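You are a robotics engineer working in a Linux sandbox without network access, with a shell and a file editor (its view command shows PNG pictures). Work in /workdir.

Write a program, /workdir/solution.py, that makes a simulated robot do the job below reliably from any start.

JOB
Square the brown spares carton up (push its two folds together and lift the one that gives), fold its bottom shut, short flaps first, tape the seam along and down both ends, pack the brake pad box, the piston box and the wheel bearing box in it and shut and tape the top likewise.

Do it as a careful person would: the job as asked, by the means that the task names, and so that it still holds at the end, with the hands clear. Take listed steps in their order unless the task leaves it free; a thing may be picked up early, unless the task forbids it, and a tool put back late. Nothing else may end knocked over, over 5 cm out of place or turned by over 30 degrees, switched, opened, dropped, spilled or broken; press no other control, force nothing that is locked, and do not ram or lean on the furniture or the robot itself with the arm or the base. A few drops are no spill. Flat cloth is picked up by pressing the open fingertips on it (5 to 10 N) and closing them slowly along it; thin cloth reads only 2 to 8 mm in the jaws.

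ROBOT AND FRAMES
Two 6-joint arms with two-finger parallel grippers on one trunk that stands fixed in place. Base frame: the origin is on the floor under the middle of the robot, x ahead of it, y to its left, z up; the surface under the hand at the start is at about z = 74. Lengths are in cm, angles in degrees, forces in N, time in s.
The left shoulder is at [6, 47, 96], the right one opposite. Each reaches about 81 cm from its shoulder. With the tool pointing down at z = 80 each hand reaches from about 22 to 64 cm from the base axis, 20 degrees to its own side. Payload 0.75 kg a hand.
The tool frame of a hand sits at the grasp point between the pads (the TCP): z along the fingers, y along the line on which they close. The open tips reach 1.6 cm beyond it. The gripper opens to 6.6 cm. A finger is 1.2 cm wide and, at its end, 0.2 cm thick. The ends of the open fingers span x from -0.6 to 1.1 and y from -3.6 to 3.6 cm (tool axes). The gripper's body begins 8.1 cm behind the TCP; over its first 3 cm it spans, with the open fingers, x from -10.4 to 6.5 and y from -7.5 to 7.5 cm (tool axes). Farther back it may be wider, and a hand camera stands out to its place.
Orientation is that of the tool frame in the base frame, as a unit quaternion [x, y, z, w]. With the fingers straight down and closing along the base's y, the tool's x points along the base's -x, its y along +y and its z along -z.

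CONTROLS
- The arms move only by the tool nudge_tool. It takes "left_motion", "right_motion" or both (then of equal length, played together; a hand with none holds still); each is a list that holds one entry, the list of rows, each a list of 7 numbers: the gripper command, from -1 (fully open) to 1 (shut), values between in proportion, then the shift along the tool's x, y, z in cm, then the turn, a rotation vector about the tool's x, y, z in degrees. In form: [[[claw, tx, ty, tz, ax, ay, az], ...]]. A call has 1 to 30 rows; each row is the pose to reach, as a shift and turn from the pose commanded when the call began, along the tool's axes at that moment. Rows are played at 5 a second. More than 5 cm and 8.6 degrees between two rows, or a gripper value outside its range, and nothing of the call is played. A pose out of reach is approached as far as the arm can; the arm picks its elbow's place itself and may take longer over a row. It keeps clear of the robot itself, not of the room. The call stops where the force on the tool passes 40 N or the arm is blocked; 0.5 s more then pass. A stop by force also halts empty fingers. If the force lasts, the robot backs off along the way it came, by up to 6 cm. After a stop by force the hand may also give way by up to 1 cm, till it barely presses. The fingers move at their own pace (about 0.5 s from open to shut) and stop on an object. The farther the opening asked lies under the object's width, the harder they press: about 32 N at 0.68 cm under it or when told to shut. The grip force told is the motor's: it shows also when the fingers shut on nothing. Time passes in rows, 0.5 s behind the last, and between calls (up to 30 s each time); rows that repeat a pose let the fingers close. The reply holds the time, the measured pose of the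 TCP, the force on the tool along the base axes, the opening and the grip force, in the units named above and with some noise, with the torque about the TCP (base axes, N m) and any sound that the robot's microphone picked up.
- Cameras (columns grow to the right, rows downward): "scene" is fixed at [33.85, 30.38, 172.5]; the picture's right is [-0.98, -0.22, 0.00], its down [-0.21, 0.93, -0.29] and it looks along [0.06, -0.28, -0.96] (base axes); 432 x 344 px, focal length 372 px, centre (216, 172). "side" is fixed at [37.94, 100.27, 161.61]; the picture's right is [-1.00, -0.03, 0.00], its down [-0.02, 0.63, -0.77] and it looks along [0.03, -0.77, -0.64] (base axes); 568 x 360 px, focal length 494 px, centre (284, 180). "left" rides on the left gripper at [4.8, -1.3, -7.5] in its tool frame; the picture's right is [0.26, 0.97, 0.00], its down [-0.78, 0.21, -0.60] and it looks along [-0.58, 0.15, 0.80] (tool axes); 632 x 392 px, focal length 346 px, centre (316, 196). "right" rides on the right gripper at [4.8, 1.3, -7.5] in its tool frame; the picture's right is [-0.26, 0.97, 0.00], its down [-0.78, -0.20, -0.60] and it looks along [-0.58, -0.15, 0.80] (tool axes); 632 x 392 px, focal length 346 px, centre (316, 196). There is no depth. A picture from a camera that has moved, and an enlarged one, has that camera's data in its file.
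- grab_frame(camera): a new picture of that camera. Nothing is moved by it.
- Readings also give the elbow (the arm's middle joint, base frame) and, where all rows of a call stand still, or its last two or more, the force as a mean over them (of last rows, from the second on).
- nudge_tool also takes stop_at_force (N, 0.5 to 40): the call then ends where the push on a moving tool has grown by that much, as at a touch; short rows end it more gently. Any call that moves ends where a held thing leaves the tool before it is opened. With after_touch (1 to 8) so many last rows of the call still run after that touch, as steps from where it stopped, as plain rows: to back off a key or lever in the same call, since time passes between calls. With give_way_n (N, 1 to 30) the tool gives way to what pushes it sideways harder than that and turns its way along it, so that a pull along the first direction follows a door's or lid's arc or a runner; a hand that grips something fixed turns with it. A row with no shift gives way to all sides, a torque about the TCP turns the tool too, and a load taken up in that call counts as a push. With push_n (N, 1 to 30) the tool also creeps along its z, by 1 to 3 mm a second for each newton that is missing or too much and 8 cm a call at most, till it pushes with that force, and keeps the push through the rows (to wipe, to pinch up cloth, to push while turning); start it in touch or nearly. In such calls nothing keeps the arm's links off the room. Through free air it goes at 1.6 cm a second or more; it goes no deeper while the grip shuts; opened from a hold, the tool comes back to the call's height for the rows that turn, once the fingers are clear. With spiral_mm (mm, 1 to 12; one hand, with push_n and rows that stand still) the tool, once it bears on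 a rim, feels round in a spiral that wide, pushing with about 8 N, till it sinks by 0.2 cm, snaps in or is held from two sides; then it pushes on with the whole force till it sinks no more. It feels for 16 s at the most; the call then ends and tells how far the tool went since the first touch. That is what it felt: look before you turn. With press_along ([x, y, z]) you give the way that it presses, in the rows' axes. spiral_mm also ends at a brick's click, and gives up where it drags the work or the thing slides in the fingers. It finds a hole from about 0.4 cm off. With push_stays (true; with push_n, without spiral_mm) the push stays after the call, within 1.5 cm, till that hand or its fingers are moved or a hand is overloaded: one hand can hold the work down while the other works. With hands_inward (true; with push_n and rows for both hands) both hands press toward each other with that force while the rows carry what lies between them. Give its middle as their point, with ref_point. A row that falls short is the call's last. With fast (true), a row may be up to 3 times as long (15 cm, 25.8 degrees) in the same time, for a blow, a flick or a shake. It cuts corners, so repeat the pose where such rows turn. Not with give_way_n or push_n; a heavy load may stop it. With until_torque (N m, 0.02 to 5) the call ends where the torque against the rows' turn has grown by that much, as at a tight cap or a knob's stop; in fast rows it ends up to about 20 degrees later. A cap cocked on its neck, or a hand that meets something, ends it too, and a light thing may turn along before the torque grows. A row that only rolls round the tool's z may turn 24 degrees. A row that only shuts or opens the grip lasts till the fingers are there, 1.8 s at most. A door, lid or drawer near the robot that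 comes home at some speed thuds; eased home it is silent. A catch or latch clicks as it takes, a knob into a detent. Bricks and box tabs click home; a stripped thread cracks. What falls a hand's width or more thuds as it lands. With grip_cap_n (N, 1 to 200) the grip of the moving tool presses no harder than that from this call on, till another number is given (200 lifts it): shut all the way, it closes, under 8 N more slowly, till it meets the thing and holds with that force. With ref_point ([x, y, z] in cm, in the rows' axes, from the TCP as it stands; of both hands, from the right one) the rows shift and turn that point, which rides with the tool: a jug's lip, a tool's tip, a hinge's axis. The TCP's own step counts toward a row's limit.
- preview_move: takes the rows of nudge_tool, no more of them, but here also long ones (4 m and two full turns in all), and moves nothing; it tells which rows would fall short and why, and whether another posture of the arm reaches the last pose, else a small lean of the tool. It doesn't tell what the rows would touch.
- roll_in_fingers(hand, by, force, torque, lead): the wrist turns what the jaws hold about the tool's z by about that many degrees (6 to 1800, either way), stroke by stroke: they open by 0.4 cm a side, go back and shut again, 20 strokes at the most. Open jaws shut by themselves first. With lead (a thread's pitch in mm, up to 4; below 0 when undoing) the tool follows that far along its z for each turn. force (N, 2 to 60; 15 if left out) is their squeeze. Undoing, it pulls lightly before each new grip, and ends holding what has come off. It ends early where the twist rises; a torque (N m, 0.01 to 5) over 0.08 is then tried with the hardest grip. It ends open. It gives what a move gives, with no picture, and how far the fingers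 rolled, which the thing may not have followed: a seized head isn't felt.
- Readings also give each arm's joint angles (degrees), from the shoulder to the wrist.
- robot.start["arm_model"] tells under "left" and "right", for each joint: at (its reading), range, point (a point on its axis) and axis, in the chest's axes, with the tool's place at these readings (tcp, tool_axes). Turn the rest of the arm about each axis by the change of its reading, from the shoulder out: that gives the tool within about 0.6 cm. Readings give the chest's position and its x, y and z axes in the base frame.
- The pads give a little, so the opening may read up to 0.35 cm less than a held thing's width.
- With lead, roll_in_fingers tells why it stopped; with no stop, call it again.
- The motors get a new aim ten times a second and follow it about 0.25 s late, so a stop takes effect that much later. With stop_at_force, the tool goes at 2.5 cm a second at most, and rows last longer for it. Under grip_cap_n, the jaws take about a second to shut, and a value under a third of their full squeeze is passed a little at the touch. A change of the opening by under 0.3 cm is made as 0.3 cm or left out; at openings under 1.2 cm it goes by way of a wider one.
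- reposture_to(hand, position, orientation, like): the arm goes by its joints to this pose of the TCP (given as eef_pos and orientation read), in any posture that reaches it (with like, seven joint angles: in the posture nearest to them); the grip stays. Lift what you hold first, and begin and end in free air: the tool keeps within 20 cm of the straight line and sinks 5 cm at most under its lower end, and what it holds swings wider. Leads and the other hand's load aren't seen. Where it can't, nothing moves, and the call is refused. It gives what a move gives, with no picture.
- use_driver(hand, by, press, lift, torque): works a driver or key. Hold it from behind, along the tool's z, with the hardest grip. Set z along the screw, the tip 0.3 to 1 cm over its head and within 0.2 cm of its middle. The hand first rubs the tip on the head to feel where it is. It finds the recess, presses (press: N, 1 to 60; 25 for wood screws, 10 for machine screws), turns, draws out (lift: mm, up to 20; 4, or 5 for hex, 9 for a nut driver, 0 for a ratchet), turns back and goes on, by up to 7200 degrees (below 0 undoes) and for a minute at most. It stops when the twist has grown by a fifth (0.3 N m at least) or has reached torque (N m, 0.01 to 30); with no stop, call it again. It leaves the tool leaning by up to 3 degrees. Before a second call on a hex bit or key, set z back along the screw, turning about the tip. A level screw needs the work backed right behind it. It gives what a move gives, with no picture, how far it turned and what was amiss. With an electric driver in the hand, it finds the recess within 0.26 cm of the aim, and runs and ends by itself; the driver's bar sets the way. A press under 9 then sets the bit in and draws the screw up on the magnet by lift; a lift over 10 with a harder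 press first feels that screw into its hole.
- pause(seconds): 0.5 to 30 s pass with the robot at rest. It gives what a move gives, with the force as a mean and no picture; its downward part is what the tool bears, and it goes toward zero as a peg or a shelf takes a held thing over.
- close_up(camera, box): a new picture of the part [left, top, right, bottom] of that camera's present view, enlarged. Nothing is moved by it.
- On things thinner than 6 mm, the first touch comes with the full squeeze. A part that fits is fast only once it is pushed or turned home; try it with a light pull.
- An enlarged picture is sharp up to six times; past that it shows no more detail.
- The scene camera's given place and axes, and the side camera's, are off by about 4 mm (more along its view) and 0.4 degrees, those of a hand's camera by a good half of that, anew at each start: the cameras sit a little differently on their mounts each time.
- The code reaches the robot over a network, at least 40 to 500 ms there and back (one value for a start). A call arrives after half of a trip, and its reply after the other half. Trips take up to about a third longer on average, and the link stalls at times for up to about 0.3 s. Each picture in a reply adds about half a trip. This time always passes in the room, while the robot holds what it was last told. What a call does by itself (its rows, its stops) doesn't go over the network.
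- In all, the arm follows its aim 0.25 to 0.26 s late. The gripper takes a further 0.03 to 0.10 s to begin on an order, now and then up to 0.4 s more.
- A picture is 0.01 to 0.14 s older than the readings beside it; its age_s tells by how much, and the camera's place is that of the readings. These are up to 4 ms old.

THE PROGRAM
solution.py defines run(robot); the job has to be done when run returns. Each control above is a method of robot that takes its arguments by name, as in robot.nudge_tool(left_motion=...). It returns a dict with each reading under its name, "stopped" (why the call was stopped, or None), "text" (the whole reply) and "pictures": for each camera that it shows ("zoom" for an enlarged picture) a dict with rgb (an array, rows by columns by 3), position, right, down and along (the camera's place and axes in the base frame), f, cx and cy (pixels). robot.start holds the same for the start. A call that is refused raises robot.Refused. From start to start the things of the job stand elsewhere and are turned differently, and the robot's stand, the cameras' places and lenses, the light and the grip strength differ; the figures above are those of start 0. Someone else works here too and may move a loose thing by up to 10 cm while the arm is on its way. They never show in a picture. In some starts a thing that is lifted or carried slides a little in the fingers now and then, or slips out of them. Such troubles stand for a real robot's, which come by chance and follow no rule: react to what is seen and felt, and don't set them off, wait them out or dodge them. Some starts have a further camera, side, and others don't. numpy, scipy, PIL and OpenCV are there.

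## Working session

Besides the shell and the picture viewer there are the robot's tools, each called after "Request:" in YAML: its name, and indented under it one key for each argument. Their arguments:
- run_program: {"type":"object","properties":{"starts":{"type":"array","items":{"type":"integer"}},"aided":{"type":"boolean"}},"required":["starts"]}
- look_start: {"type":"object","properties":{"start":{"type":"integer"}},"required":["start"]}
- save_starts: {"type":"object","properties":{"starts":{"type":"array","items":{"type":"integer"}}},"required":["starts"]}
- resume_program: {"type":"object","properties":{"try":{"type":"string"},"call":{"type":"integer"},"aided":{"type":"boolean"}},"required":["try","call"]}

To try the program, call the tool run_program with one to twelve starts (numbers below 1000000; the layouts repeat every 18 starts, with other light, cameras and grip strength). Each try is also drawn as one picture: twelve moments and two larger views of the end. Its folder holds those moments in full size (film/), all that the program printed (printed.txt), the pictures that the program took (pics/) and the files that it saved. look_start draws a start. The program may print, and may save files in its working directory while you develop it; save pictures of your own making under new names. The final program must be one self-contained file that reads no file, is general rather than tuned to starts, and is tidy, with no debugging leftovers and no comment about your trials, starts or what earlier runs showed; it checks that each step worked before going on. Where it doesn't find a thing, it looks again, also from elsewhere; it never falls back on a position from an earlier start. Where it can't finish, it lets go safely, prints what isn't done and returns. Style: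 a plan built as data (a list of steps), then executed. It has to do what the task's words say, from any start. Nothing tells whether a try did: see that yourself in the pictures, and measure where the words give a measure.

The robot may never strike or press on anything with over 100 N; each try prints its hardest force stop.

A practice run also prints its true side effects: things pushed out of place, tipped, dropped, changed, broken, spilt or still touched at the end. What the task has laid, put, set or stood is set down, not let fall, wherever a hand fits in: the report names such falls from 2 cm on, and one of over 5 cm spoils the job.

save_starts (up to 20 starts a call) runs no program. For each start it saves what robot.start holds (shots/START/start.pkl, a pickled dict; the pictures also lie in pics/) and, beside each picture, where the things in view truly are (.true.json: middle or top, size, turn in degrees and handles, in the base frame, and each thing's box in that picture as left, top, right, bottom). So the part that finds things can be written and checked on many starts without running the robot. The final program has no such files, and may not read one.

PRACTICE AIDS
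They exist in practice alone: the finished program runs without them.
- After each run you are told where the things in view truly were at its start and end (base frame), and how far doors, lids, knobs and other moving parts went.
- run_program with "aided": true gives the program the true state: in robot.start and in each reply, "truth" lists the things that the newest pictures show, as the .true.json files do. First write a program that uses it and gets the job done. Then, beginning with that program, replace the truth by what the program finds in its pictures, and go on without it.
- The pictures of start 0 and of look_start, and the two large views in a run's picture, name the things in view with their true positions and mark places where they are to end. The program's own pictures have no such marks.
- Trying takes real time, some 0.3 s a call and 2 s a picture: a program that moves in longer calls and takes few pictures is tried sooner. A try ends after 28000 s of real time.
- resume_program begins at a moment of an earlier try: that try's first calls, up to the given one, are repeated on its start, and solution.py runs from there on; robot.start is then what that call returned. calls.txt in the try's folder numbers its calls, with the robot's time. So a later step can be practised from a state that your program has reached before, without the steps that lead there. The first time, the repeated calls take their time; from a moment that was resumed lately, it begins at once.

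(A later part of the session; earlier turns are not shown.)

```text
truly, at the end (base frame, cm): brown spares carton middle [45.5, 0.4, 86.6], turned -73.0 degrees; brake pad box middle [53.1, 17.8, 75.5], turned 149.0 degrees; brown spares carton inside top [52.9, 2.6, 91.1], turned -73.0 degrees; piston box middle [29.1, 20.0, 76.6], turned 90.0 degrees; wheel bearing box middle [57.3, 26.5, 75.4], turned -11.0 degrees; brown spares carton left bottom flap middle [49.5, 7.4, 95.1], turned to 0.3 degrees (shut 90.0, open 0.0); brown spares carton right bottom flap middle [55.3, -13.0, 95.1], turned to 0.7 degrees (shut 90.0, open 0.0); brown spares carton front bottom flap middle [45.5, 0.4, 95.5], turned to 0.0 degrees (shut 90.0, open 0.0); brown spares carton left wall middle [49.5, 7.4, 86.6], turned to 46.8 degrees (shut 90.0, open 0.0); brown spares carton right wall middle [55.3, -13.1, 86.6], turned to 46.8 degrees (shut 90.0, open 0.0); red tape gun middle [44.4, -48.5, 76.9], turned 0.0 degrees; brown spares carton back bottom flap middle [59.3, -6.1, 95.5], turned to -0.0 degrees (shut 90.0, open 0.0); brown spares carton left top flap middle [49.5, 7.4, 78.2], turned to -0.0 degrees (shut 90.0, open 0.0); brown spares carton right top flap middle [55.3, -13.1, 78.2], turned to -0.0 degrees (shut 90.0, open 0.0); brown spares carton back wall middle [59.3, -6.1, 86.6], turned to 133.2 degrees (shut 90.0, open 0.0); brown spares carton front top flap middle [45.6, 0.5, 77.8], turned to 1.2 degrees (shut 90.0, open 0.0)
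truly, parts that move: brown spares carton left bottom flap turns from 90 (shut) to 0 (open) degrees: 0 at the start, 0 to 0.4 on the way, 0.3 at the end; brown spares carton left wall turns from 90 (shut) to 0 (open) degrees: 2 at the start, 2 to 92.5 on the way, 46.8 at the end; brown spares carton front bottom flap turns from 90 (shut) to 0 (open) degrees: 0 at the start, 0 to 0.3 on the way, 0 at the end; brown spares carton left top flap turns from 90 (shut) to 0 (open) degrees: 0 at the start, 0 to 0 on the way, -0 at the end; brown spares carton back bottom flap turns from 90 (shut) to 0 (open) degrees: 0 at the start, 0 to 0 on the way, -0 at the end; brown spares carton back wall turns from 90 (shut) to 0 (open) degrees: 178 at the start, 87.5 to 178 on the way, 133.2 at the end; brown spares carton front top flap turns from 90 (shut) to 0 (open) degrees: 0 at the start, 0 to 1.2 on the way, 1.2 at the end; brown spares carton back top flap turns from 90 (shut) to 0 (open) degrees: 0 at the start, 0 to 0.7 on the way, 0.7 at the end
Trouble at "square the carton up": stopped in row 7 (left hand): the arm was blocked (hand on something outside); the commanded pose is now the measured one
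Trouble at "square the carton up": the carton was not found
Trouble at "square the carton up": the carton was not found
Trouble at "square the carton up": the carton was not found
Trouble at "square the carton up": the carton was not found
Trouble at "square the carton up": the carton was not found
Trouble at "square the carton up": the carton was not found
Trouble at "square the carton up": the carton was not found
Not done: square the carton up; stand it bottom up; fold its bottom shut; tape its bottom; turn it over; pack the brake pad box; pack the piston box; pack the wheel bearing box; fold its top shut; tape its top; take the hands away

start 111: the program ran to its end; ended at 1128 s after 483 calls; force stops 0; side effects: none; picture: runs/121_start111/film.png
truly, at the start (base frame, cm): brake pad box middle [31.1, 6.3, 75.5], turned -100.0 degrees; brown spares carton inside top [34.6, -11.5, 81.8], turned -85.0 degrees; piston box middle [51.5, 17.2, 76.6], turned 5.0 degrees; wheel bearing box middle [51.8, 4.7, 75.4], turned -7.0 degrees; brown spares carton back wall middle [40.4, -26.0, 75.1], turned to 178.0 degrees (shut 90.0, open 0.0); brown spares carton back bottom flap middle [31.5, -26.8, 75.1], turned to 0.0 degrees (shut 90.0, open 0.0); brown spares carton right bottom flap middle [32.2, -29.8, 74.4], turned to -0.0 degrees (shut 90.0, open 0.0); brown spares carton right wall middle [40.7, -29.0, 74.4], turned to 2.0 degrees (shut 90.0, open 0.0); brown spares carton front bottom flap middle [30.2, -11.9, 74.2], turned to 0.0 degrees (shut 90.0, open 0.0); brown spares carton back top flap middle [49.2, -25.2, 75.1], turned to 0.0 degrees (shut 90.0, open 0.0); brown spares carton left bottom flap middle [30.3, -8.8, 74.8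], turned to 0.0 degrees (shut 90.0, open 0.0); brown spares carton left wall middle [38.8, -8.1, 74.8], turned to 2.0 degrees (shut 90.0, open 0.0); brown spares carton right top flap middle [49.1, -28.2, 74.4], turned to -0.0 degrees (shut 90.0, open 0.0); brown spares carton front top flap middle [47.9, -10.3, 74.2], turned to 0.0 degrees (shut 90.0, open 0.0); brown spares carton left top flap middle [47.2, -7.3, 74.8], turned to 0.0 degrees (shut 90.0, open 0.0)
truly, at the end (base frame, cm): brake pad box middle [36.8, 31.9, 75.5], turned 180.0 degrees; brown spares carton inside top [35.7, 0.1, 81.8], turned -95.0 degrees; piston box middle [46.3, 14.7, 76.6], turned -93.0 degrees; wheel bearing box middle [61.3, 13.8, 75.4], turned -61.0 degrees; brown spares carton right bottom flap middle [30.6, -10.8, 81.8], turned to -0.0 degrees (shut 90.0, open 0.0); brown spares carton left bottom flap middle [32.6, 10.4, 81.9], turned to 0.3 degrees (shut 90.0, open 0.0); brown spares carton right wall middle [39.1, -11.6, 81.8], turned to 85.0 degrees (shut 90.0, open 0.0); brown spares carton left wall middle [41.0, 9.7, 81.9], turned to 85.0 degrees (shut 90.0, open 0.0); brown spares carton back bottom flap middle [31.2, -0.8, 89.5], turned to 0.0 degrees (shut 90.0, open 0.0); brown spares carton right top flap middle [47.6, -12.4, 81.8], turned to -0.0 degrees (shut 90.0, open 0.0); brown spares carton back wall middle [40.0, -1.6, 89.5], turned to 95.0 degrees (shut 90.0, open 0.0); brown spares carton left top flap middle [49.5, 8.9, 81.9], turned to 0.7 degrees (shut 90.0, open 0.0); brown spares carton back top flap middle [48.9, -2.4, 89.5], turned to 0.1 degrees (shut 90.0, open 0.0); brown spares carton front bottom flap middle [31.3, 0.5, 74.2], turned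 to 1.0 degrees (shut 90.0, open 0.0); red tape gun middle [49.4, -58.5, 76.9], turned 0.0 degrees; brown spares carton front top flap middle [49.0, -1.1, 74.3], turned to 1.1 degrees (shut 90.0, open 0.0)
truly, parts that move: brown spares carton back wall turns from 90 (shut) to 0 (open) degrees: 178 at the start, 45 to 178 on the way, 95 at the end; brown spares carton back bottom flap turns from 90 (shut) to 0 (open) degrees: 0 at the start, 0 to 0 on the way, 0 at the end; brown spares carton right bottom flap turns from 90 (shut) to 0 (open) degrees: -0 at the start, -0 to -0 on the way, -0 at the end; brown spares carton right wall turns from 90 (shut) to 0 (open) degrees: 2 at the start, 2 to 135 on the way, 85 at the end; brown spares carton front bottom flap turns from 90 (shut) to 0 (open) degrees: 0 at the start, 0 to 1 on the way, 1 at the end; brown spares carton back top flap turns from 90 (shut) to 0 (open) degrees: 0 at the start, 0 to 0.1 on the way, 0.1 at the end; brown spares carton left bottom flap turns from 90 (shut) to 0 (open) degrees: 0 at the start, 0 to 0.3 on the way, 0.3 at the end; brown spares carton left wall turns from 90 (shut) to 0 (open) degrees: 2 at the start, 2 to 135 on the way, 85 at the end
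Trouble at "square the carton up": the left arm cannot reach [62. 14. 75.]
Trouble at "stand it bottom up": the carton is not where it was seen
Trouble at "stand it bottom up": the carton is not where it was seen
Trouble at "stand it bottom up": the carton is not where it was seen
Trouble at "stand it bottom up": the carton was not found
Trouble at "stand it bottom up": the carton was not found
Trouble at "stand it bottom up": the carton was not found
Trouble at "stand it bottom up": the carton was not found
Trouble at "stand it bottom up": the carton was not found
Not done: stand it bottom up; fold its bottom shut; tape its bottom; turn it over; pack the brake pad box; pack the piston box; pack the wheel bearing box; fold its top shut; tape its top; take the hands away
```

```bash
cd /workdir && ls && wc -l src/* && ls runs | tail -15
```

```text
__pycache__
cal
dev
old
pics
runs
shots
solution.py
src
start0
tmp
  133 src/a_geom.py
  261 src/b_arm.py
  148 src/c_room.py
  132 src/d_cal.py
   83 src/e_fit.py
  102 src/f_look.py
  120 src/g_things.py
  176 src/h_find.py
   91 src/i_poses.py
  542 src/j_job.py
   28 src/y_plan.py
   12 src/z_run.py
 1828 total
120_start46
120_start47
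120_start48
121_start100
121_start101
121_start102
121_start103
121_start104
121_start105
121_start106
121_start107
121_start108
121_start109
121_start110
121_start111
```

```bash
cd /workdir && cat src/j_job.py
```

```text
# --------------------------------------------------------------------------- the job
# Where the carton is worked on, chosen for the reach of both arms, and the room that it needs there.
TAPE_PLACE, PACK_PLACE = spot_at(39.7, -15.8, -100, LEVEL), spot_at(40.5, 0.5, -90, LEVEL)
WORK_PLACE = Block(vec(41, -12, LEVEL), np.eye(3), vec(14, 23.5, 9))
# Where the hand goes in the carton with each box: its place, direction and lean, and how it takes the box.
Slot = namedtuple('Slot', 'along across direction lean first_lean ahead depth on')
SLOTS = {BRAKE: Slot(-5, 3.1, 126, 32, 26, 2.2, -0.15, None), PISTON: Slot(5.5, 2.7, 47, 27, 27, 0.8, 0, None),
         BEARING: Slot(-5, 3.1, 126, 32, 32, 1.7, 0.3, BRAKE)}
FLOOR, LOWEST = 0.75, 5.4                   # heights of the carton's inner floor, and of the TCP as deep as the hand fits in


def gap_between(points, blocks):
    """The least level distance of the points from the blocks."""
    return min((np.linalg.norm(np.maximum(np.abs((points - middle) @ axes) - half, 0), axis=1).min()
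                for middle, axes, half in blocks), default=np.inf)


def footprint(spot, size):
    return spot.holds([np.mgrid[-0.5:0.5:5j, -0.5:0.5:3j, 0:1:2j].reshape(3, -1).T * size])[0]


class Job(Watcher):
    """The steps of the job. Each looks first, does what is still to do, and checks the result."""

    def __init__(self, robot):
        super().__init__(robot)
        self.fold_push = 15                 # N; raised when the fold does not give

    def both(self, stages, **options):
        self.move({hand: [stage[hand] for stage in stages] for hand in HANDS}, **options)

    def ready_both(self, stages):
        self.get_ready({hand: [stage[hand] for stage in stages] for hand in HANDS}, CARTON)
        self.confirm(self.carton, *HANDS)

    @property
    def body(self):
        """The middle of the standing carton's walls."""
        return self.carton.spot.raised(MIDDLES[self.carton.form.stance])

    @property
    def flat_place(self):
        """Where the carton is opened: far enough from the gun to leave the right hand room."""
        return spot_at(40.5, max(-9.5, self.gun.spot.middle[1] + 39.5), -90, LEVEL)

    # ------------------------------------------------------------------ moving the carton
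    def bring(self, goal):
        for play in (1.3, 1.6, 2, 2.5):
            self.see(self.carton)
            if self.carton.spot.near(goal, play, 3 * play):
                return
            if self.carton.form.stance == LYING:
                self.drag(goal)
            elif self.carton.form.stance == BOTTOM_UP:
                self.carry(goal, self.carton.form, (MIDDLES[BOTTOM_UP],) * 2, lift=1.5)
            else:
                self.carry(goal, self.carton.form, (6.5, 6.5), lean=65)
        raise Trouble('the carton could not be brought to its place')

    def drag(self, goal):
        """Slides the lying carton over the table, pressed flat. The left hand helps where it reaches."""
        start, high, paths = self.carton.spot, 15 * sin(self.carton.form.wall), {}
        for hand, point in (('right', (5, 0)), ('left', (-16, -6))):
            at, pull = partial(on_flat, point), 2.5 * unit(goal.at(*point) - start.at(*point))
            ways = [at(start, 11 + high / 2), at(start, 1), at(start), at(start, 0, -4 * Z), at(start, 0, -8 * Z),
                    *[at(start.toward(goal, share), 0, pull - 8 * Z) for share in np.linspace(0.05, 1, 6)],
                    at(goal), at(goal, 5 + high)]
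            if hand == 'right' or self.can(hand, ways, CARTON):
                paths[hand] = ways
        self.get_ready(paths, CARTON)
        self.confirm(self.carton, *paths)
        self.move({hand: ways[1:4] for hand, ways in paths.items()}, speed=1.1, hold=2)
        felt = {hand: (self.arms[hand].point(TIP) - ways[3].p) * Z for hand, ways in paths.items()}
        for part in (slice(4, -2), slice(-2, None)):
            self.move({hand: [way._replace(p=way.p + felt[hand]) for way in ways[part]] for hand, ways in paths.items()},
                      speed=1.1, spin=3, hold=1)
        self.put(self.carton, goal)

    def carry(self, goal, form, heights, rolls=(0, 0), lift=0, lean=86):
        """Takes the carton between both hands to the goal, rolling it about its length on the way."""
        start = self.carton.spot

        def at(share, up, gap=0, push=6):
            height, roll = (a + share * (b - a) for a, b in (heights, rolls))
            return between_hands(start.toward(goal, share), height + up, roll, gap, push, lean)

        take = [at(0, 0, 3.5, 0), at(0, 0, 1, 0), at(0, 0, 0, 0), at(0, 0)]
        bring = [at(share, lift) for share in np.linspace(0, 1, 7)]
        leave = [at(1, 0.1), at(1, 0.1, 0, 0), at(1, 0.1, 3.5, 0)]
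        self.ready_both(take + bring + leave)
        self.both(take[1:], speed=0.7, hold=3)
        self.both(bring, speed=1.5, spin=5)
        self.put(self.carton, goal, form)
        self.both(leave[:1], speed=0.8, hold=1)
        self.both(leave[1:], speed=0.8)

    def square(self):
        """Opens the flat carton by its two folds, and creases it past square so that it stays open."""
        self.see(self.carton)
        if self.carton.form.wall >= SQUARE:
            return
        self.clear_work_place()
        self.bring(self.flat_place)
        hinge = self.lift_fold()
        self.both([past_square(hinge, 0)], spin=3)
        self.mark('pin')
        self.both([past_square(hinge, angle) for angle in (5, 10, 20, 30, 37, 43)], speed=0.5, hold=3, stop_at_force=20)
        self.mark('past')
        self.both([past_square(hinge, angle, 1) for angle in (35, 25, 15, 5, 0)], speed=1.5)
        self.move({'left': [Way(hinge.at(-25.3, 0, 1.5), at=LEAD)]}, speed=1.5)
        self.move({'right': [Way(hinge.at(up=18), at=LEAD)]}, speed=1)
        self.put(self.carton, Spot(hinge.at(-9.2), hinge.along), Form(LYING, 80))
        self.locate(self.carton)
        if self.carton.form.wall < SQUARE:
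            raise Trouble('the carton has not stayed square')

    def lift_fold(self):
        """Pushes the folds together and lifts the right one till the short walls stand. Returns the foot of the right wall."""
        spot, wall = self.carton.spot, self.carton.form.wall
        front, wall = Spot(spot.at(-7.5 * cos(wall)), spot.along), max(FLAT, wall - 6)

        def pushing(angle, share=1):
            return at_folds(front, angle, share * np.interp(angle, [8, 16, 30, 40, 88], [self.fold_push, 11, 8, 6, 1]))

        come = [at_folds(front, wall, 0, gap, lift) for gap, lift in ((2, 4), (1.3, 0.5), (0.6, 0.1), (0.4, 0))]
        middle = max(30, wall + 15)
        begin, rise = ([pushing(angle) for angle in np.linspace(*ends, 7)[1:]] for ends in ((wall + 6, middle), (middle, 88)))
        self.ready_both(come + begin + rise)
        self.both(come[1:2], speed=1.2)
        self.both(come[2:], speed=0.4)
        self.both([pushing(wall, share) for share in np.linspace(0.1, 1, 10)], hold=1)
        self.mark('push')
        self.both([pushing(wall + 3), pushing(wall + 6)], speed=0.2)
        self.mark('give')
        self.both(begin, speed=0.6)
        self.mark('mid')
        left, right = (self.arms[hand].point(LEAD) for hand in HANDS)
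        if not -2.5 < np.linalg.norm(right - left) - np.linalg.norm(begin[-1]['right'].p - begin[-1]['left'].p) < 1:
            self.fold_push += 3
            self.both([pushing(wall + 6, 0.4), pushing(wall, 0.1), *come[1::-1]], speed=0.6)
            raise Trouble('the fold has not given')
        self.both(rise, speed=0.8)
        self.mark('risen')
        return Spot(vec(*self.arms['left'].point(LEAD)[:2], LEVEL) + 21.3 * front.along, front.along)

    def stand_up(self):
        self.see(self.carton)
        if self.carton.form.stance == LYING:
            self.carry(PACK_PLACE, Form(BOTTOM_UP), (7.7, MIDDLES[BOTTOM_UP]), (0, 90), lift=5.5)
            self.locate(self.carton)

    def turn_over(self):
        self.see(self.carton)
        if self.carton.form.stance == BOTTOM_UP:
            self.carry(PACK_PLACE, Form(UPRIGHT), (8.9, 8.9), (-90, 90), lift=4.5)
            self.locate(self.carton)

    # ------------------------------------------------------------------ folding
    def fold(self):
        """Folds the short flaps in, and the long ones over them."""
        self.see(self.carton)
        creases = {'shorts': self.crease_shorts, 'front': partial(self.crease, -1), 'back': partial(self.crease, 1)}
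        for flaps, crease in creases.items():
            if not getattr(self.carton.form, flaps):
                self.bring(PACK_PLACE)
                crease()
                if not self.rule_out(self.locate(self.carton), **{flaps: 0}):
                    self.reshape(**{flaps: 0})
                    raise Trouble('the flaps have not stayed folded')

    def reshape(self, **angles):
        self.put(self.carton, self.carton.spot, self.carton.form._replace(**angles))

    def crease_shorts(self):
        """Folds both short flaps in at once under spread fingertips, which keep the carton square."""
        at = partial(on_short_flaps, self.body, 0)
        come = [at(0, 5.5, lift, push, wall=self.carton.form.wall) for lift, push in ((4.5, 0), (1.5, 0), (0, 0), (-0.1, 1.5))]
        crease = [at(angle, reach, 0, 18 / reach) for angle, reach in
                  ((6, 5.5), (20, 5.5), (35, 5.5), (50, 5.2), (65, 4.7), (80, 4.3), (95, 4), (105, 4))]
        leave = [at(90, 4), at(65, 4, 1), at(45, 3, 2), at(90, -4, 4.5)]
        self.ready_both(come + crease + leave)
        self.both(come[1:2], speed=0.8)
        self.both(come[2:] + crease[:2], speed=0.3)
        self.mark('shorts20')
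        self.both(crease[2:], speed=0.6, hold=5)
        self.mark('shorts')
        self.both(leave, speed=1.2)
        self.reshape(wall=90, shorts=PRESSED)

    def crease(self, flap):
        """Holds the short flaps down and creases one long flap over them."""
        at, shorts = partial(on_short_flaps, self.body, flap), self.carton.form.shorts
        come = [at(90, -4, 4), at(shorts, 3.3, 1.5), at(shorts + 5, 3.3), at(92, 2.8, 0, 4)]
        down = partial(at, 100, 2.5, 0, 6)
        crease = [down(roll) for roll in range(0, 81, 10)] + [down(80, gap) for gap in (6.2, 5.7, 5.2, 4.8, 4.4)]
        leave = [down(80, 5.5), down(80), down(40), down(), at(90, 2.5, 1.5), at(90, -4, 3.5)]
        self.ready_both(come + crease + leave)
        self.both(come[1:], speed=0.7)
        self.mark('astride')
        self.both(crease, speed=0.8, spin=5, hold=3)
        self.both(leave, speed=1.2)
        self.reshape(shorts=85, **{'front' if flap < 0 else 'back': CREASED})

    def shut_flaps(self):
        """Presses both long flaps flat at once; the left hand stays to hold them."""
        body = self.body

        def at(angle, lift=0, push=0):
            (left, down), (right, force) = (on_long_flap(body, flap, along, 5.5, angle, lift, push)
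                                            for flap, along in ((-1, 0), (1, 3)))
            return {'left': holding(body)._replace(p=left, force=down),
                    'right': Way(right, leaning(-body.along, 45), SHUT, force, PAD)}

        come = [at(25, 4), at(28, 0.8)]
        press = [at(angle, 0, push) for angle, push in ((31, 0.5), (40, 1.3), (52, 2.3), (65, 3.3), (78, 4), (90, 5))]
        hold = [holding(body, across=2, lift=0.5, push=3), holding(body, across=2, push=8), holding(body)]
        leave = [at(90, lift)['right'] for lift in (0, 3, 8)]
        self.ready_both(come + press + [{'left': left, 'right': right} for left, right in zip(hold, leave)])
        self.both(come[1:], speed=1.2)
        self.both(press, speed=0.6)
        self.mark('pressed')
        self.move({'left': hold}, speed=0.6, hold=1)
        self.move({'right': leave}, speed=1.5)
        self.reshape(front=90, back=90)
        if not self.shows_shut(self.locate(self.carton, self.end_views())):
            raise Trouble('the flaps are not held shut')

    def shows_shut(self, views):
        return self.carton.form.front == 90 and all(self.rule_out(views, back=angle) for angle in (CREASED, PRESSED))

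    def end_views(self):
        """Low pictures of the carton's ends by the hands that are free."""
        body = self.body
        return [view for hand, side in SIDES.items() for view in self.views_from(
            hand, (self.viewpoint(hand, body.at(-side * far, -aside, up), body.at(-side * 7, 0, 4), spin)
                   for far, aside, up in ((32, 6, 22), (28, 8, 26), (24, 8, 28)) for spin in (0, 40, -40)))]

    # ------------------------------------------------------------------ taping
    def tape(self):
        """Lays one strip up one end, along the seam and down the other end."""
        if self.carton.form.back == 90 and self.tape_shows():
            return
        self.see(self.gun)
        self.bring(TAPE_PLACE)
        self.shut_flaps()
        self.take_gun()
        self.start_strip()
        self.end_strip()
        self.return_gun()
        self.move({'left': [holding(self.body, -2, 0.5, 0, 0), holding(self.body, -2, 0, 9, 0)]}, speed=1.5)
        if not self.tape_shows():
            raise Trouble('the tape does not hold the seam and both ends')

    def roller(self, *place, **options):
        return with_roller(self.arms['right'].hold, self.body, *place, **options)

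    def take_gun(self):
        """Lifts the gun by its handle, so that it swings down in the fingers and hangs from them."""
        arm, at = self.arms['right'], partial(on_gun, self.gun.spot, GRIP)
        come = [at(0, 4, 7)._replace(claw=OPEN), at(0, 4, 0.2)]
        rise = [at(tilt, 4 + tilt / 2, 0.2) for tilt in (10, 20, 30, 40, 50, 58)] + [at(58, 34, 6)]
        self.get_ready({'right': come + rise}, GUN)
        self.confirm(self.gun, 'right')
        self.grasp('right', self.gun, self.gun.spot, come[1], 2.1, 200)
        arm.load = GUN_MASS / 2, np.zeros(3)
        self.move({'right': rise}, speed=1.8)
        arm.hold = Hold(self.gun, PINCH, 95)
        lean = 34
        for play in (3, 3, 4, 8):
            self.see_gun()
            lack = PIVOT - arm.hold.pivot
            if lack < play:
                return
            lean += min(lack, 18)
            self.move({'right': [at(58, lean, lean / 2 - 11)]}, spin=2, hold=2)
            arm.hold = arm.hold.moved(0, 0, min(lack, 18))
        raise Trouble('the tape gun does not hang as it should')

    def see_gun(self):
        arm = self.arms['right']
        self.see_hold('right')
        arm.load = GUN_MASS, arm.hold.points(GUN_MIDDLE)

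    def return_gun(self):
        """Stands the gun on its nose and lays it down where it lay."""
        arm, spot = self.arms['right'], self.gun.spot
        lean = min(arm.hold.pivot - 64, 46)

        def at(share, lift=0.2):
            grip = share * (arm.hold.pinch - PIN @ arm.hold.axes) + (1 - share) * (GRIP - X)
            tilt = share * (arm.hold.pivot - lean)
            return on_gun(spot, grip, tilt, np.interp(tilt, [0, 64], [4, lean]), lift)

        self.get_ready({'right': [at(1, 7), at(1, 1)]}, 'table')
        with suppress(Trouble):
            self.see_gun()
        self.move({'right': [at(1, 1)]}, speed=1.5, spin=4)
        arm.load = GUN_MASS / 2, np.zeros(3)
        self.move({'right': [at(share) for share in np.linspace(0.88, 0, 8)]}, speed=1.5)
        self.release('right', spot, at(0, 8))

    def start_strip(self):
        """Sticks the tape to the left end and rolls it up and along the seam."""
        roller, hold = self.roller, partial(holding, self.body)
        self.move({'right': [roller(26, 0, 20, across=7), roller(15, 3, 35, across=9), roller(0, 3, 45, across=11),
                             roller(-14, 3, 45, across=9), roller(-15.5, 2, 38)]})
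        self.see_gun()
        self.move({'right': [roller(-14.2, -1, 28), roller(-13.2, -6.2, 14)]}, speed=1.5)
        self.settle('right')
        self.mark('wall')
        self.heard = ''
        self.move({'right': [roller(-11.85, up, 14, (push, 0)) for up, push in ((-6.2, 0), (-5.9, 4), (-5.5, 7.5))]},
                  speed=0.4, hold=4)
        self.mark('stick')
        self.move({'right': [roller(-11.85, -4, 17, (6.5, 1.5)), roller(-11.85, -1.6, 22, (5.5, 1.5))]}, speed=0.4)
        self.mark('up')
        self.move({'right': [roller(-11.85, -0.3, 24, (3.5, 1.5)), roller(-11.6, 1, 24, (2.5, 0.5)),
                             roller(-10.6, 1.2, 24, (2, -0.5)), roller(-8.4, 1, 24, (2, -2.5))]}, speed=0.3)
        self.mark('edge')
        self.check_tape()
        self.move({'left': [Way(None), hold(0, 0.5, 0.8, 0), hold(0, -6.2, 0.8, 0), hold(0, -6.2, 0, 11)]}, speed=1)
        self.move({'right': [roller(along, 1, slant, (3.5, -push))
                             for along, slant, push in ((-7.5, 24, 3), (-6, 24, 7), (0, 27, 7), (8, 34, 7))]}, speed=0.6)
        self.mark('top')
        self.check_tape()

    def check_tape(self):
        if 'rip' not in self.heard.split('snap')[-1]:
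            raise Trouble('the tape does not come off the roll')

    def end_strip(self):
        """Rolls the tape over the right edge and down that end, and cuts it there."""
        roller, hold = self.roller, partial(holding, self.body)
        self.move({'left': [hold(0, -6.2, 0, 0), hold(0, -6.2, 1, 0), hold(-2, 0.5, 1, 0), hold(-2, 0.5)]}, speed=1)
        self.move({'right': [roller(9.5, 1, 40, (3.5, -7)), roller(11, 1, 44, (2.5, -3)), roller(13.2, 1, 48, (1, 0)),
                             roller(13.2, -0.8, 54)]}, speed=0.4, spin=2)
        self.mark('off')
        self.settle('right')
        self.move({'right': [roller(11.85, -1.3, 54), roller(11.85, -1.3, 54, (-5, -1))]}, speed=0.4, hold=2)
        self.mark('over')
        self.heard, depth, arm = '', 4, self.arms['right']
        for slant in (54, 50, 44, 38, 30):
            self.move({'right': [roller(11.85, -depth, slant, (-5, -1.5))]}, speed=0.4, spin=2)
            self.mark(f'down{slant}')
            if 'snap' in self.heard:
                break
            depth += np.clip(arm.point(arm.at)[2] - self.body.at(up=5.25 - 5.5)[2], 0, 1.5)
        self.move({'right': [roller(11.85, -depth, slant), roller(14.5, -depth + 0.5, slant), roller(19, 1, 25)]}, speed=1)

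    def tape_shows(self):
        """Tells whether the carton's flaps are shut under a strip that runs along the seam and down each end."""
        views = self.locate(self.carton, self.end_views())
        body = self.body

        def contrast(view, along, up):
            """How much stronger the colour is on the strip's track than on the card beside it; glare may wash it out."""
            points = vec([body.at(along, across, up) for across in (-3.4, 3.4, -1.7, -0.9, 0.9, 1.7)])
            strength = cv2.remap(cv2.blur(view.tints[1], (3, 3)), np.float32(view.pixels(points)), None, cv2.INTER_LINEAR)[0]
            faced = up > 5 or (view.place - body.middle) @ body.along / along > 1.5
            return strength[2:].max() / strength[:2].max() if faced and strength[:2].min() > 0.07 else 0

        track = [(along, 5.3) for along in range(-10, 11, 2)] + list(product((-10.9, 10.9), (4.3, 2.5, 0.6)))
        self.last_shares = [max(contrast(view, *point) for view in views) for point in track]
        return self.shows_shut(views) and all(any(contrast(view, *point) > 1.33 for view in views) for point in track)

    # ------------------------------------------------------------------ boxes
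    def grasp(self, hand, thing, spot, way, width, squeeze):
        arm = self.arms[hand]
        self.move({hand: [way]}, speed=1.5)
        self.move({hand: [Way(None, claw=SHUT)]}, hold=5, grip_cap_n=squeeze)
        if abs(self.width(hand) - width) > 0.6:
            raise Trouble(f'the fingers have not closed on the {thing.name}')
        p, R = arm.pose
        arm.hold = Hold(thing, (p + R @ PIN - spot.middle) @ spot.axes * (1, 0, 1), heading((-R[2, 2], -R[2, 0])))
        thing.spot = spot
        del self.blocks[thing.name]

    def release(self, hand, spot, away, claw=OPEN):
        arm = self.arms[hand]
        thing, arm.hold, arm.load = arm.hold.thing, None, None
        self.move({hand: [Way(None, claw=claw)]}, hold=4)
        self.put(thing, spot)
        self.move({hand: [away._replace(claw=claw)]}, speed=1.5)

    def pick(self, hand, box, spot, ways):
        self.get_ready({hand: ways}, box.name)
        self.confirm(box, hand)
        self.grasp(hand, box, spot, ways[1], box.form[1], 15)
        self.move({hand: ways[2:]}, speed=1.5)

    def set_down(self, hand, spots):
        """Sets the held box level on the table, at the first of the spots that the hand can get to."""
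        arm = self.arms[hand]
        for spot in spots:
            if self.can(hand, ways := with_box(arm.hold, spot)[:3], 'table', room=0):
                self.get_ready({hand: ways}, 'table')
                with suppress(Trouble):
                    self.see_hold(hand)
                _, low, down, away = with_box(arm.hold, spot)
                self.move({hand: [low, down]}, speed=1, hold=1)
                return self.release(hand, spot, away)
        raise Trouble(f'there is no place to set the {arm.hold.thing.name} down')

    def into_carton(self, box, spot, height=LOWEST):
        slot = SLOTS[box.name]
        R = leaning(about_z(slot.direction) @ spot.along, slot.lean)
        return [Way(spot.at(slot.along, slot.across, up), R) for up in (19 + box.form[2], height)]

    def packing_grasps(self, box, spot, carton):
        """Hands and ways that take a box standing at the spot as its place in the carton needs."""
        slot, grasps, blocks = SLOTS[box.name], [], self.blocks
        self.blocks = {**blocks, CARTON: blocks_round(carton, Carton.shape_of(Form(UPRIGHT)))}
        for hand in HANDS:
            for end in spot.both_ways:
                ways = on_box(end, slot.first_lean, min(slot.ahead, box.form[0] / 4), box.form[2] - slot.depth)
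                if self.can(hand, ways, box.name) and self.can(hand, self.into_carton(box, carton), CARTON, *BOXES):
                    grasps.append((hand, end, ways))
        self.blocks = blocks
        return grasps

    def in_the_way(self, spot, size, more=0):
        track = [block for share in (0, 0.33, 0.67, 1)
                 for block in blocks_round(self.carton.spot.toward(self.flat_place, share), [np.vstack(self.carton.shape)])]
        left_hand = Block(self.flat_place.at(-26.5, 0.5), np.eye(3), vec(5.5, 10, 9))
        return gap_between(footprint(spot, size), [WORK_PLACE, left_hand, *track]) < 0.5 + more

    def clear_work_place(self):
        """Sets aside the boxes that are in the way of the work, or that could not be packed from where they stand."""
        boxes = sorted((self.things[name] for name in BOXES), key=lambda box: -box.spot.middle[1])
        for box in boxes:
            if self.in_the_way(box.spot, box.form) or not self.packing_grasps(box, box.spot, PACK_PLACE):
                self.see(box)
                if not self.set_aside(box) and self.in_the_way(box.spot, box.form):
                    raise Trouble(f'there is no way to set the {box.name} aside')

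    def set_aside(self, box):
        """Moves a box out of the way, to where it can be packed from; one hand may pass it to the other by way of
        the table. Tells whether there was a way."""
        def final(hand, spot):
            return not self.in_the_way(spot, box.form, 1) and self.packing_grasps(box, spot, PACK_PLACE)

        def passing(hand, spot):
            return any(self.can(OTHER[hand], on_box(end, 20, 0, box.form[2] - 2), box.name) for end in spot.both_ways)

        return any(self.shift(box, tilts, final) or self.shift(box, tilts, passing) and self.shift(box, [0], final)
                   for tilts in ([0], [-9, 9], [-17, 17]))

    def shift(self, box, tilts, suits):
        """Moves a box to the nearest free spot that suits. Tells whether there was one."""
        height, grasps = max(2.3, box.form[2] - 1.2), {}
        for ahead, lean, hand, end, tilt in product((0, -box.form[0] / 4), (20, 35, 5, 48), HANDS, box.spot.both_ways, tilts):
            if self.can(hand, ways := on_box(end, lean, ahead, height, tilt), box.name):
                grasps.setdefault((hand, lean), (end, ahead, ways))
        for spot in self.free_spots(box) if grasps else []:
            for (hand, lean), (end, ahead, ways) in grasps.items():
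                if self.can(hand, on_box(spot, lean, ahead, height), box.name):
                    if not suits(hand, spot):
                        break
                    self.pick(hand, box, end, ways)
                    self.set_down(hand, [spot])
                    self.locate(box)
                    return True
        return False

    def free_spots(self, box):
        """Spots of the table with room for a box, the roomy and near ones first, in a slightly random order."""
        others = [block for name, blocks in self.blocks.items() if name not in ('table', 'platform', box.name)
                  for block in blocks]
        places = sorted(((x, y) for x in range(24, 65, 2) for y in range(-40, 60, 2)),
                        key=lambda place: np.linalg.norm(place - box.spot.middle[:2]) + 2 * self.dice.random())
        for room in (3, 1.5):
            for x, y in places:
                for direction in (-30, 0, -60, 30, -90, 60, 90):
                    spot = spot_at(x, y, direction, LEVEL)
                    points = footprint(spot, box.form)
                    if gap_between(points, others) > room and self.table_round(points) > room:
                        yield spot

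    def pack(self, name):
        box, slot = self.things[name], SLOTS[name]
        self.bring(PACK_PLACE)
        if not box.fresh and self.lies_in_carton(box):
            return
        self.locate(box)
        if not self.packing_grasps(box, box.spot, self.carton.spot) and not self.set_aside(box):
            self.bring(TAPE_PLACE)
            self.set_aside(box)
            self.bring(PACK_PLACE)
        grasps = self.packing_grasps(box, box.spot, self.carton.spot)
        if not grasps:
            raise Trouble(f'the {name} cannot be taken as the carton needs')
        hand, end, ways = grasps[0]
        arm = self.arms[hand]
        self.pick(hand, box, end, ways)
        self.get_ready({hand: self.into_carton(box, self.carton.spot)}, CARTON, 'table')
        slide, _, swing = self.see_hold(hand)
        if abs(slide) > 1 or abs(swing) > 12:
            raise Trouble(f'the {name} has slid in the fingers')
        below = -(arm.hold.points(box.shape[0]) @ arm.pose_of(arm.aim)[1].T)[:, 2].min()
        floor = FLOOR + (self.things[slot.on].form[2] if slot.on else 0)
        above, down = self.into_carton(box, self.carton.spot, max(LOWEST, floor + below))
        self.move({hand: [down]}, speed=1.2, hold=2)
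        self.release(hand, self.carton.spot, above, max(OPEN, claw_for(self.width(hand) + 1)))
        del self.blocks[name]
        if not self.lies_in_carton(box):
            raise Trouble(f'the {name} does not show in the carton')

    def lies_in_carton(self, box):
        views = self.locate(self.carton)
        inside = self.carton.spot.holds([CORNERS * (10, 7, 4) + 5 * Z])
        return max((likeness(view, box.colours)[cover(view, inside) > 0] > 0.5).sum() for view in views) > 400

    # ------------------------------------------------------------------ ending
    def withdraw(self):
        for hand in HANDS:
            self.stand_back(hand)

    def recover(self):
        """Puts down what the hands hold, and takes them away from the work."""
        for thing in self.things.values():
            thing.fresh = False
        for hand in reversed(HANDS):
            arm = self.arms[hand]
            self.move({hand: [Way(None)]}, hold=6)
            if arm.hold and self.width(hand) < 1:
                self.put(arm.hold.thing, arm.hold.thing.spot)
                arm.hold = arm.load = None
            self.back_off(hand)
            if arm.hold and arm.hold.thing is self.gun:
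                self.return_gun()
            elif arm.hold:
                self.set_down(hand, chain([arm.hold.thing.spot], self.free_spots(arm.hold.thing)))

    def back_off(self, hand):
        """Takes a hand that is close to something a little way off, in the direction that frees it most."""
        arm, clearance = self.arms[hand], self.gauge(hand, ['table'])
        p, R = arm.pose_of(arm.aim)
        shifts = [3 * unit(shift) for shift in (-R[:, 2], Z, *(Z + about_z(angle) @ X * 2 for angle in range(0, 360, 45)))]
        ends = [(q, shift) for shift in shifts if (q := arm.nearest(p + shift, R, arm.aim)) is not None and arm.room(q) > 2]
        if ends and self.gauge(hand)(arm.aim) < 2:
            self.move({hand: [Way(p + max(ends, key=lambda end: min(3, clearance(end[0])))[1])]}, speed=1)
```

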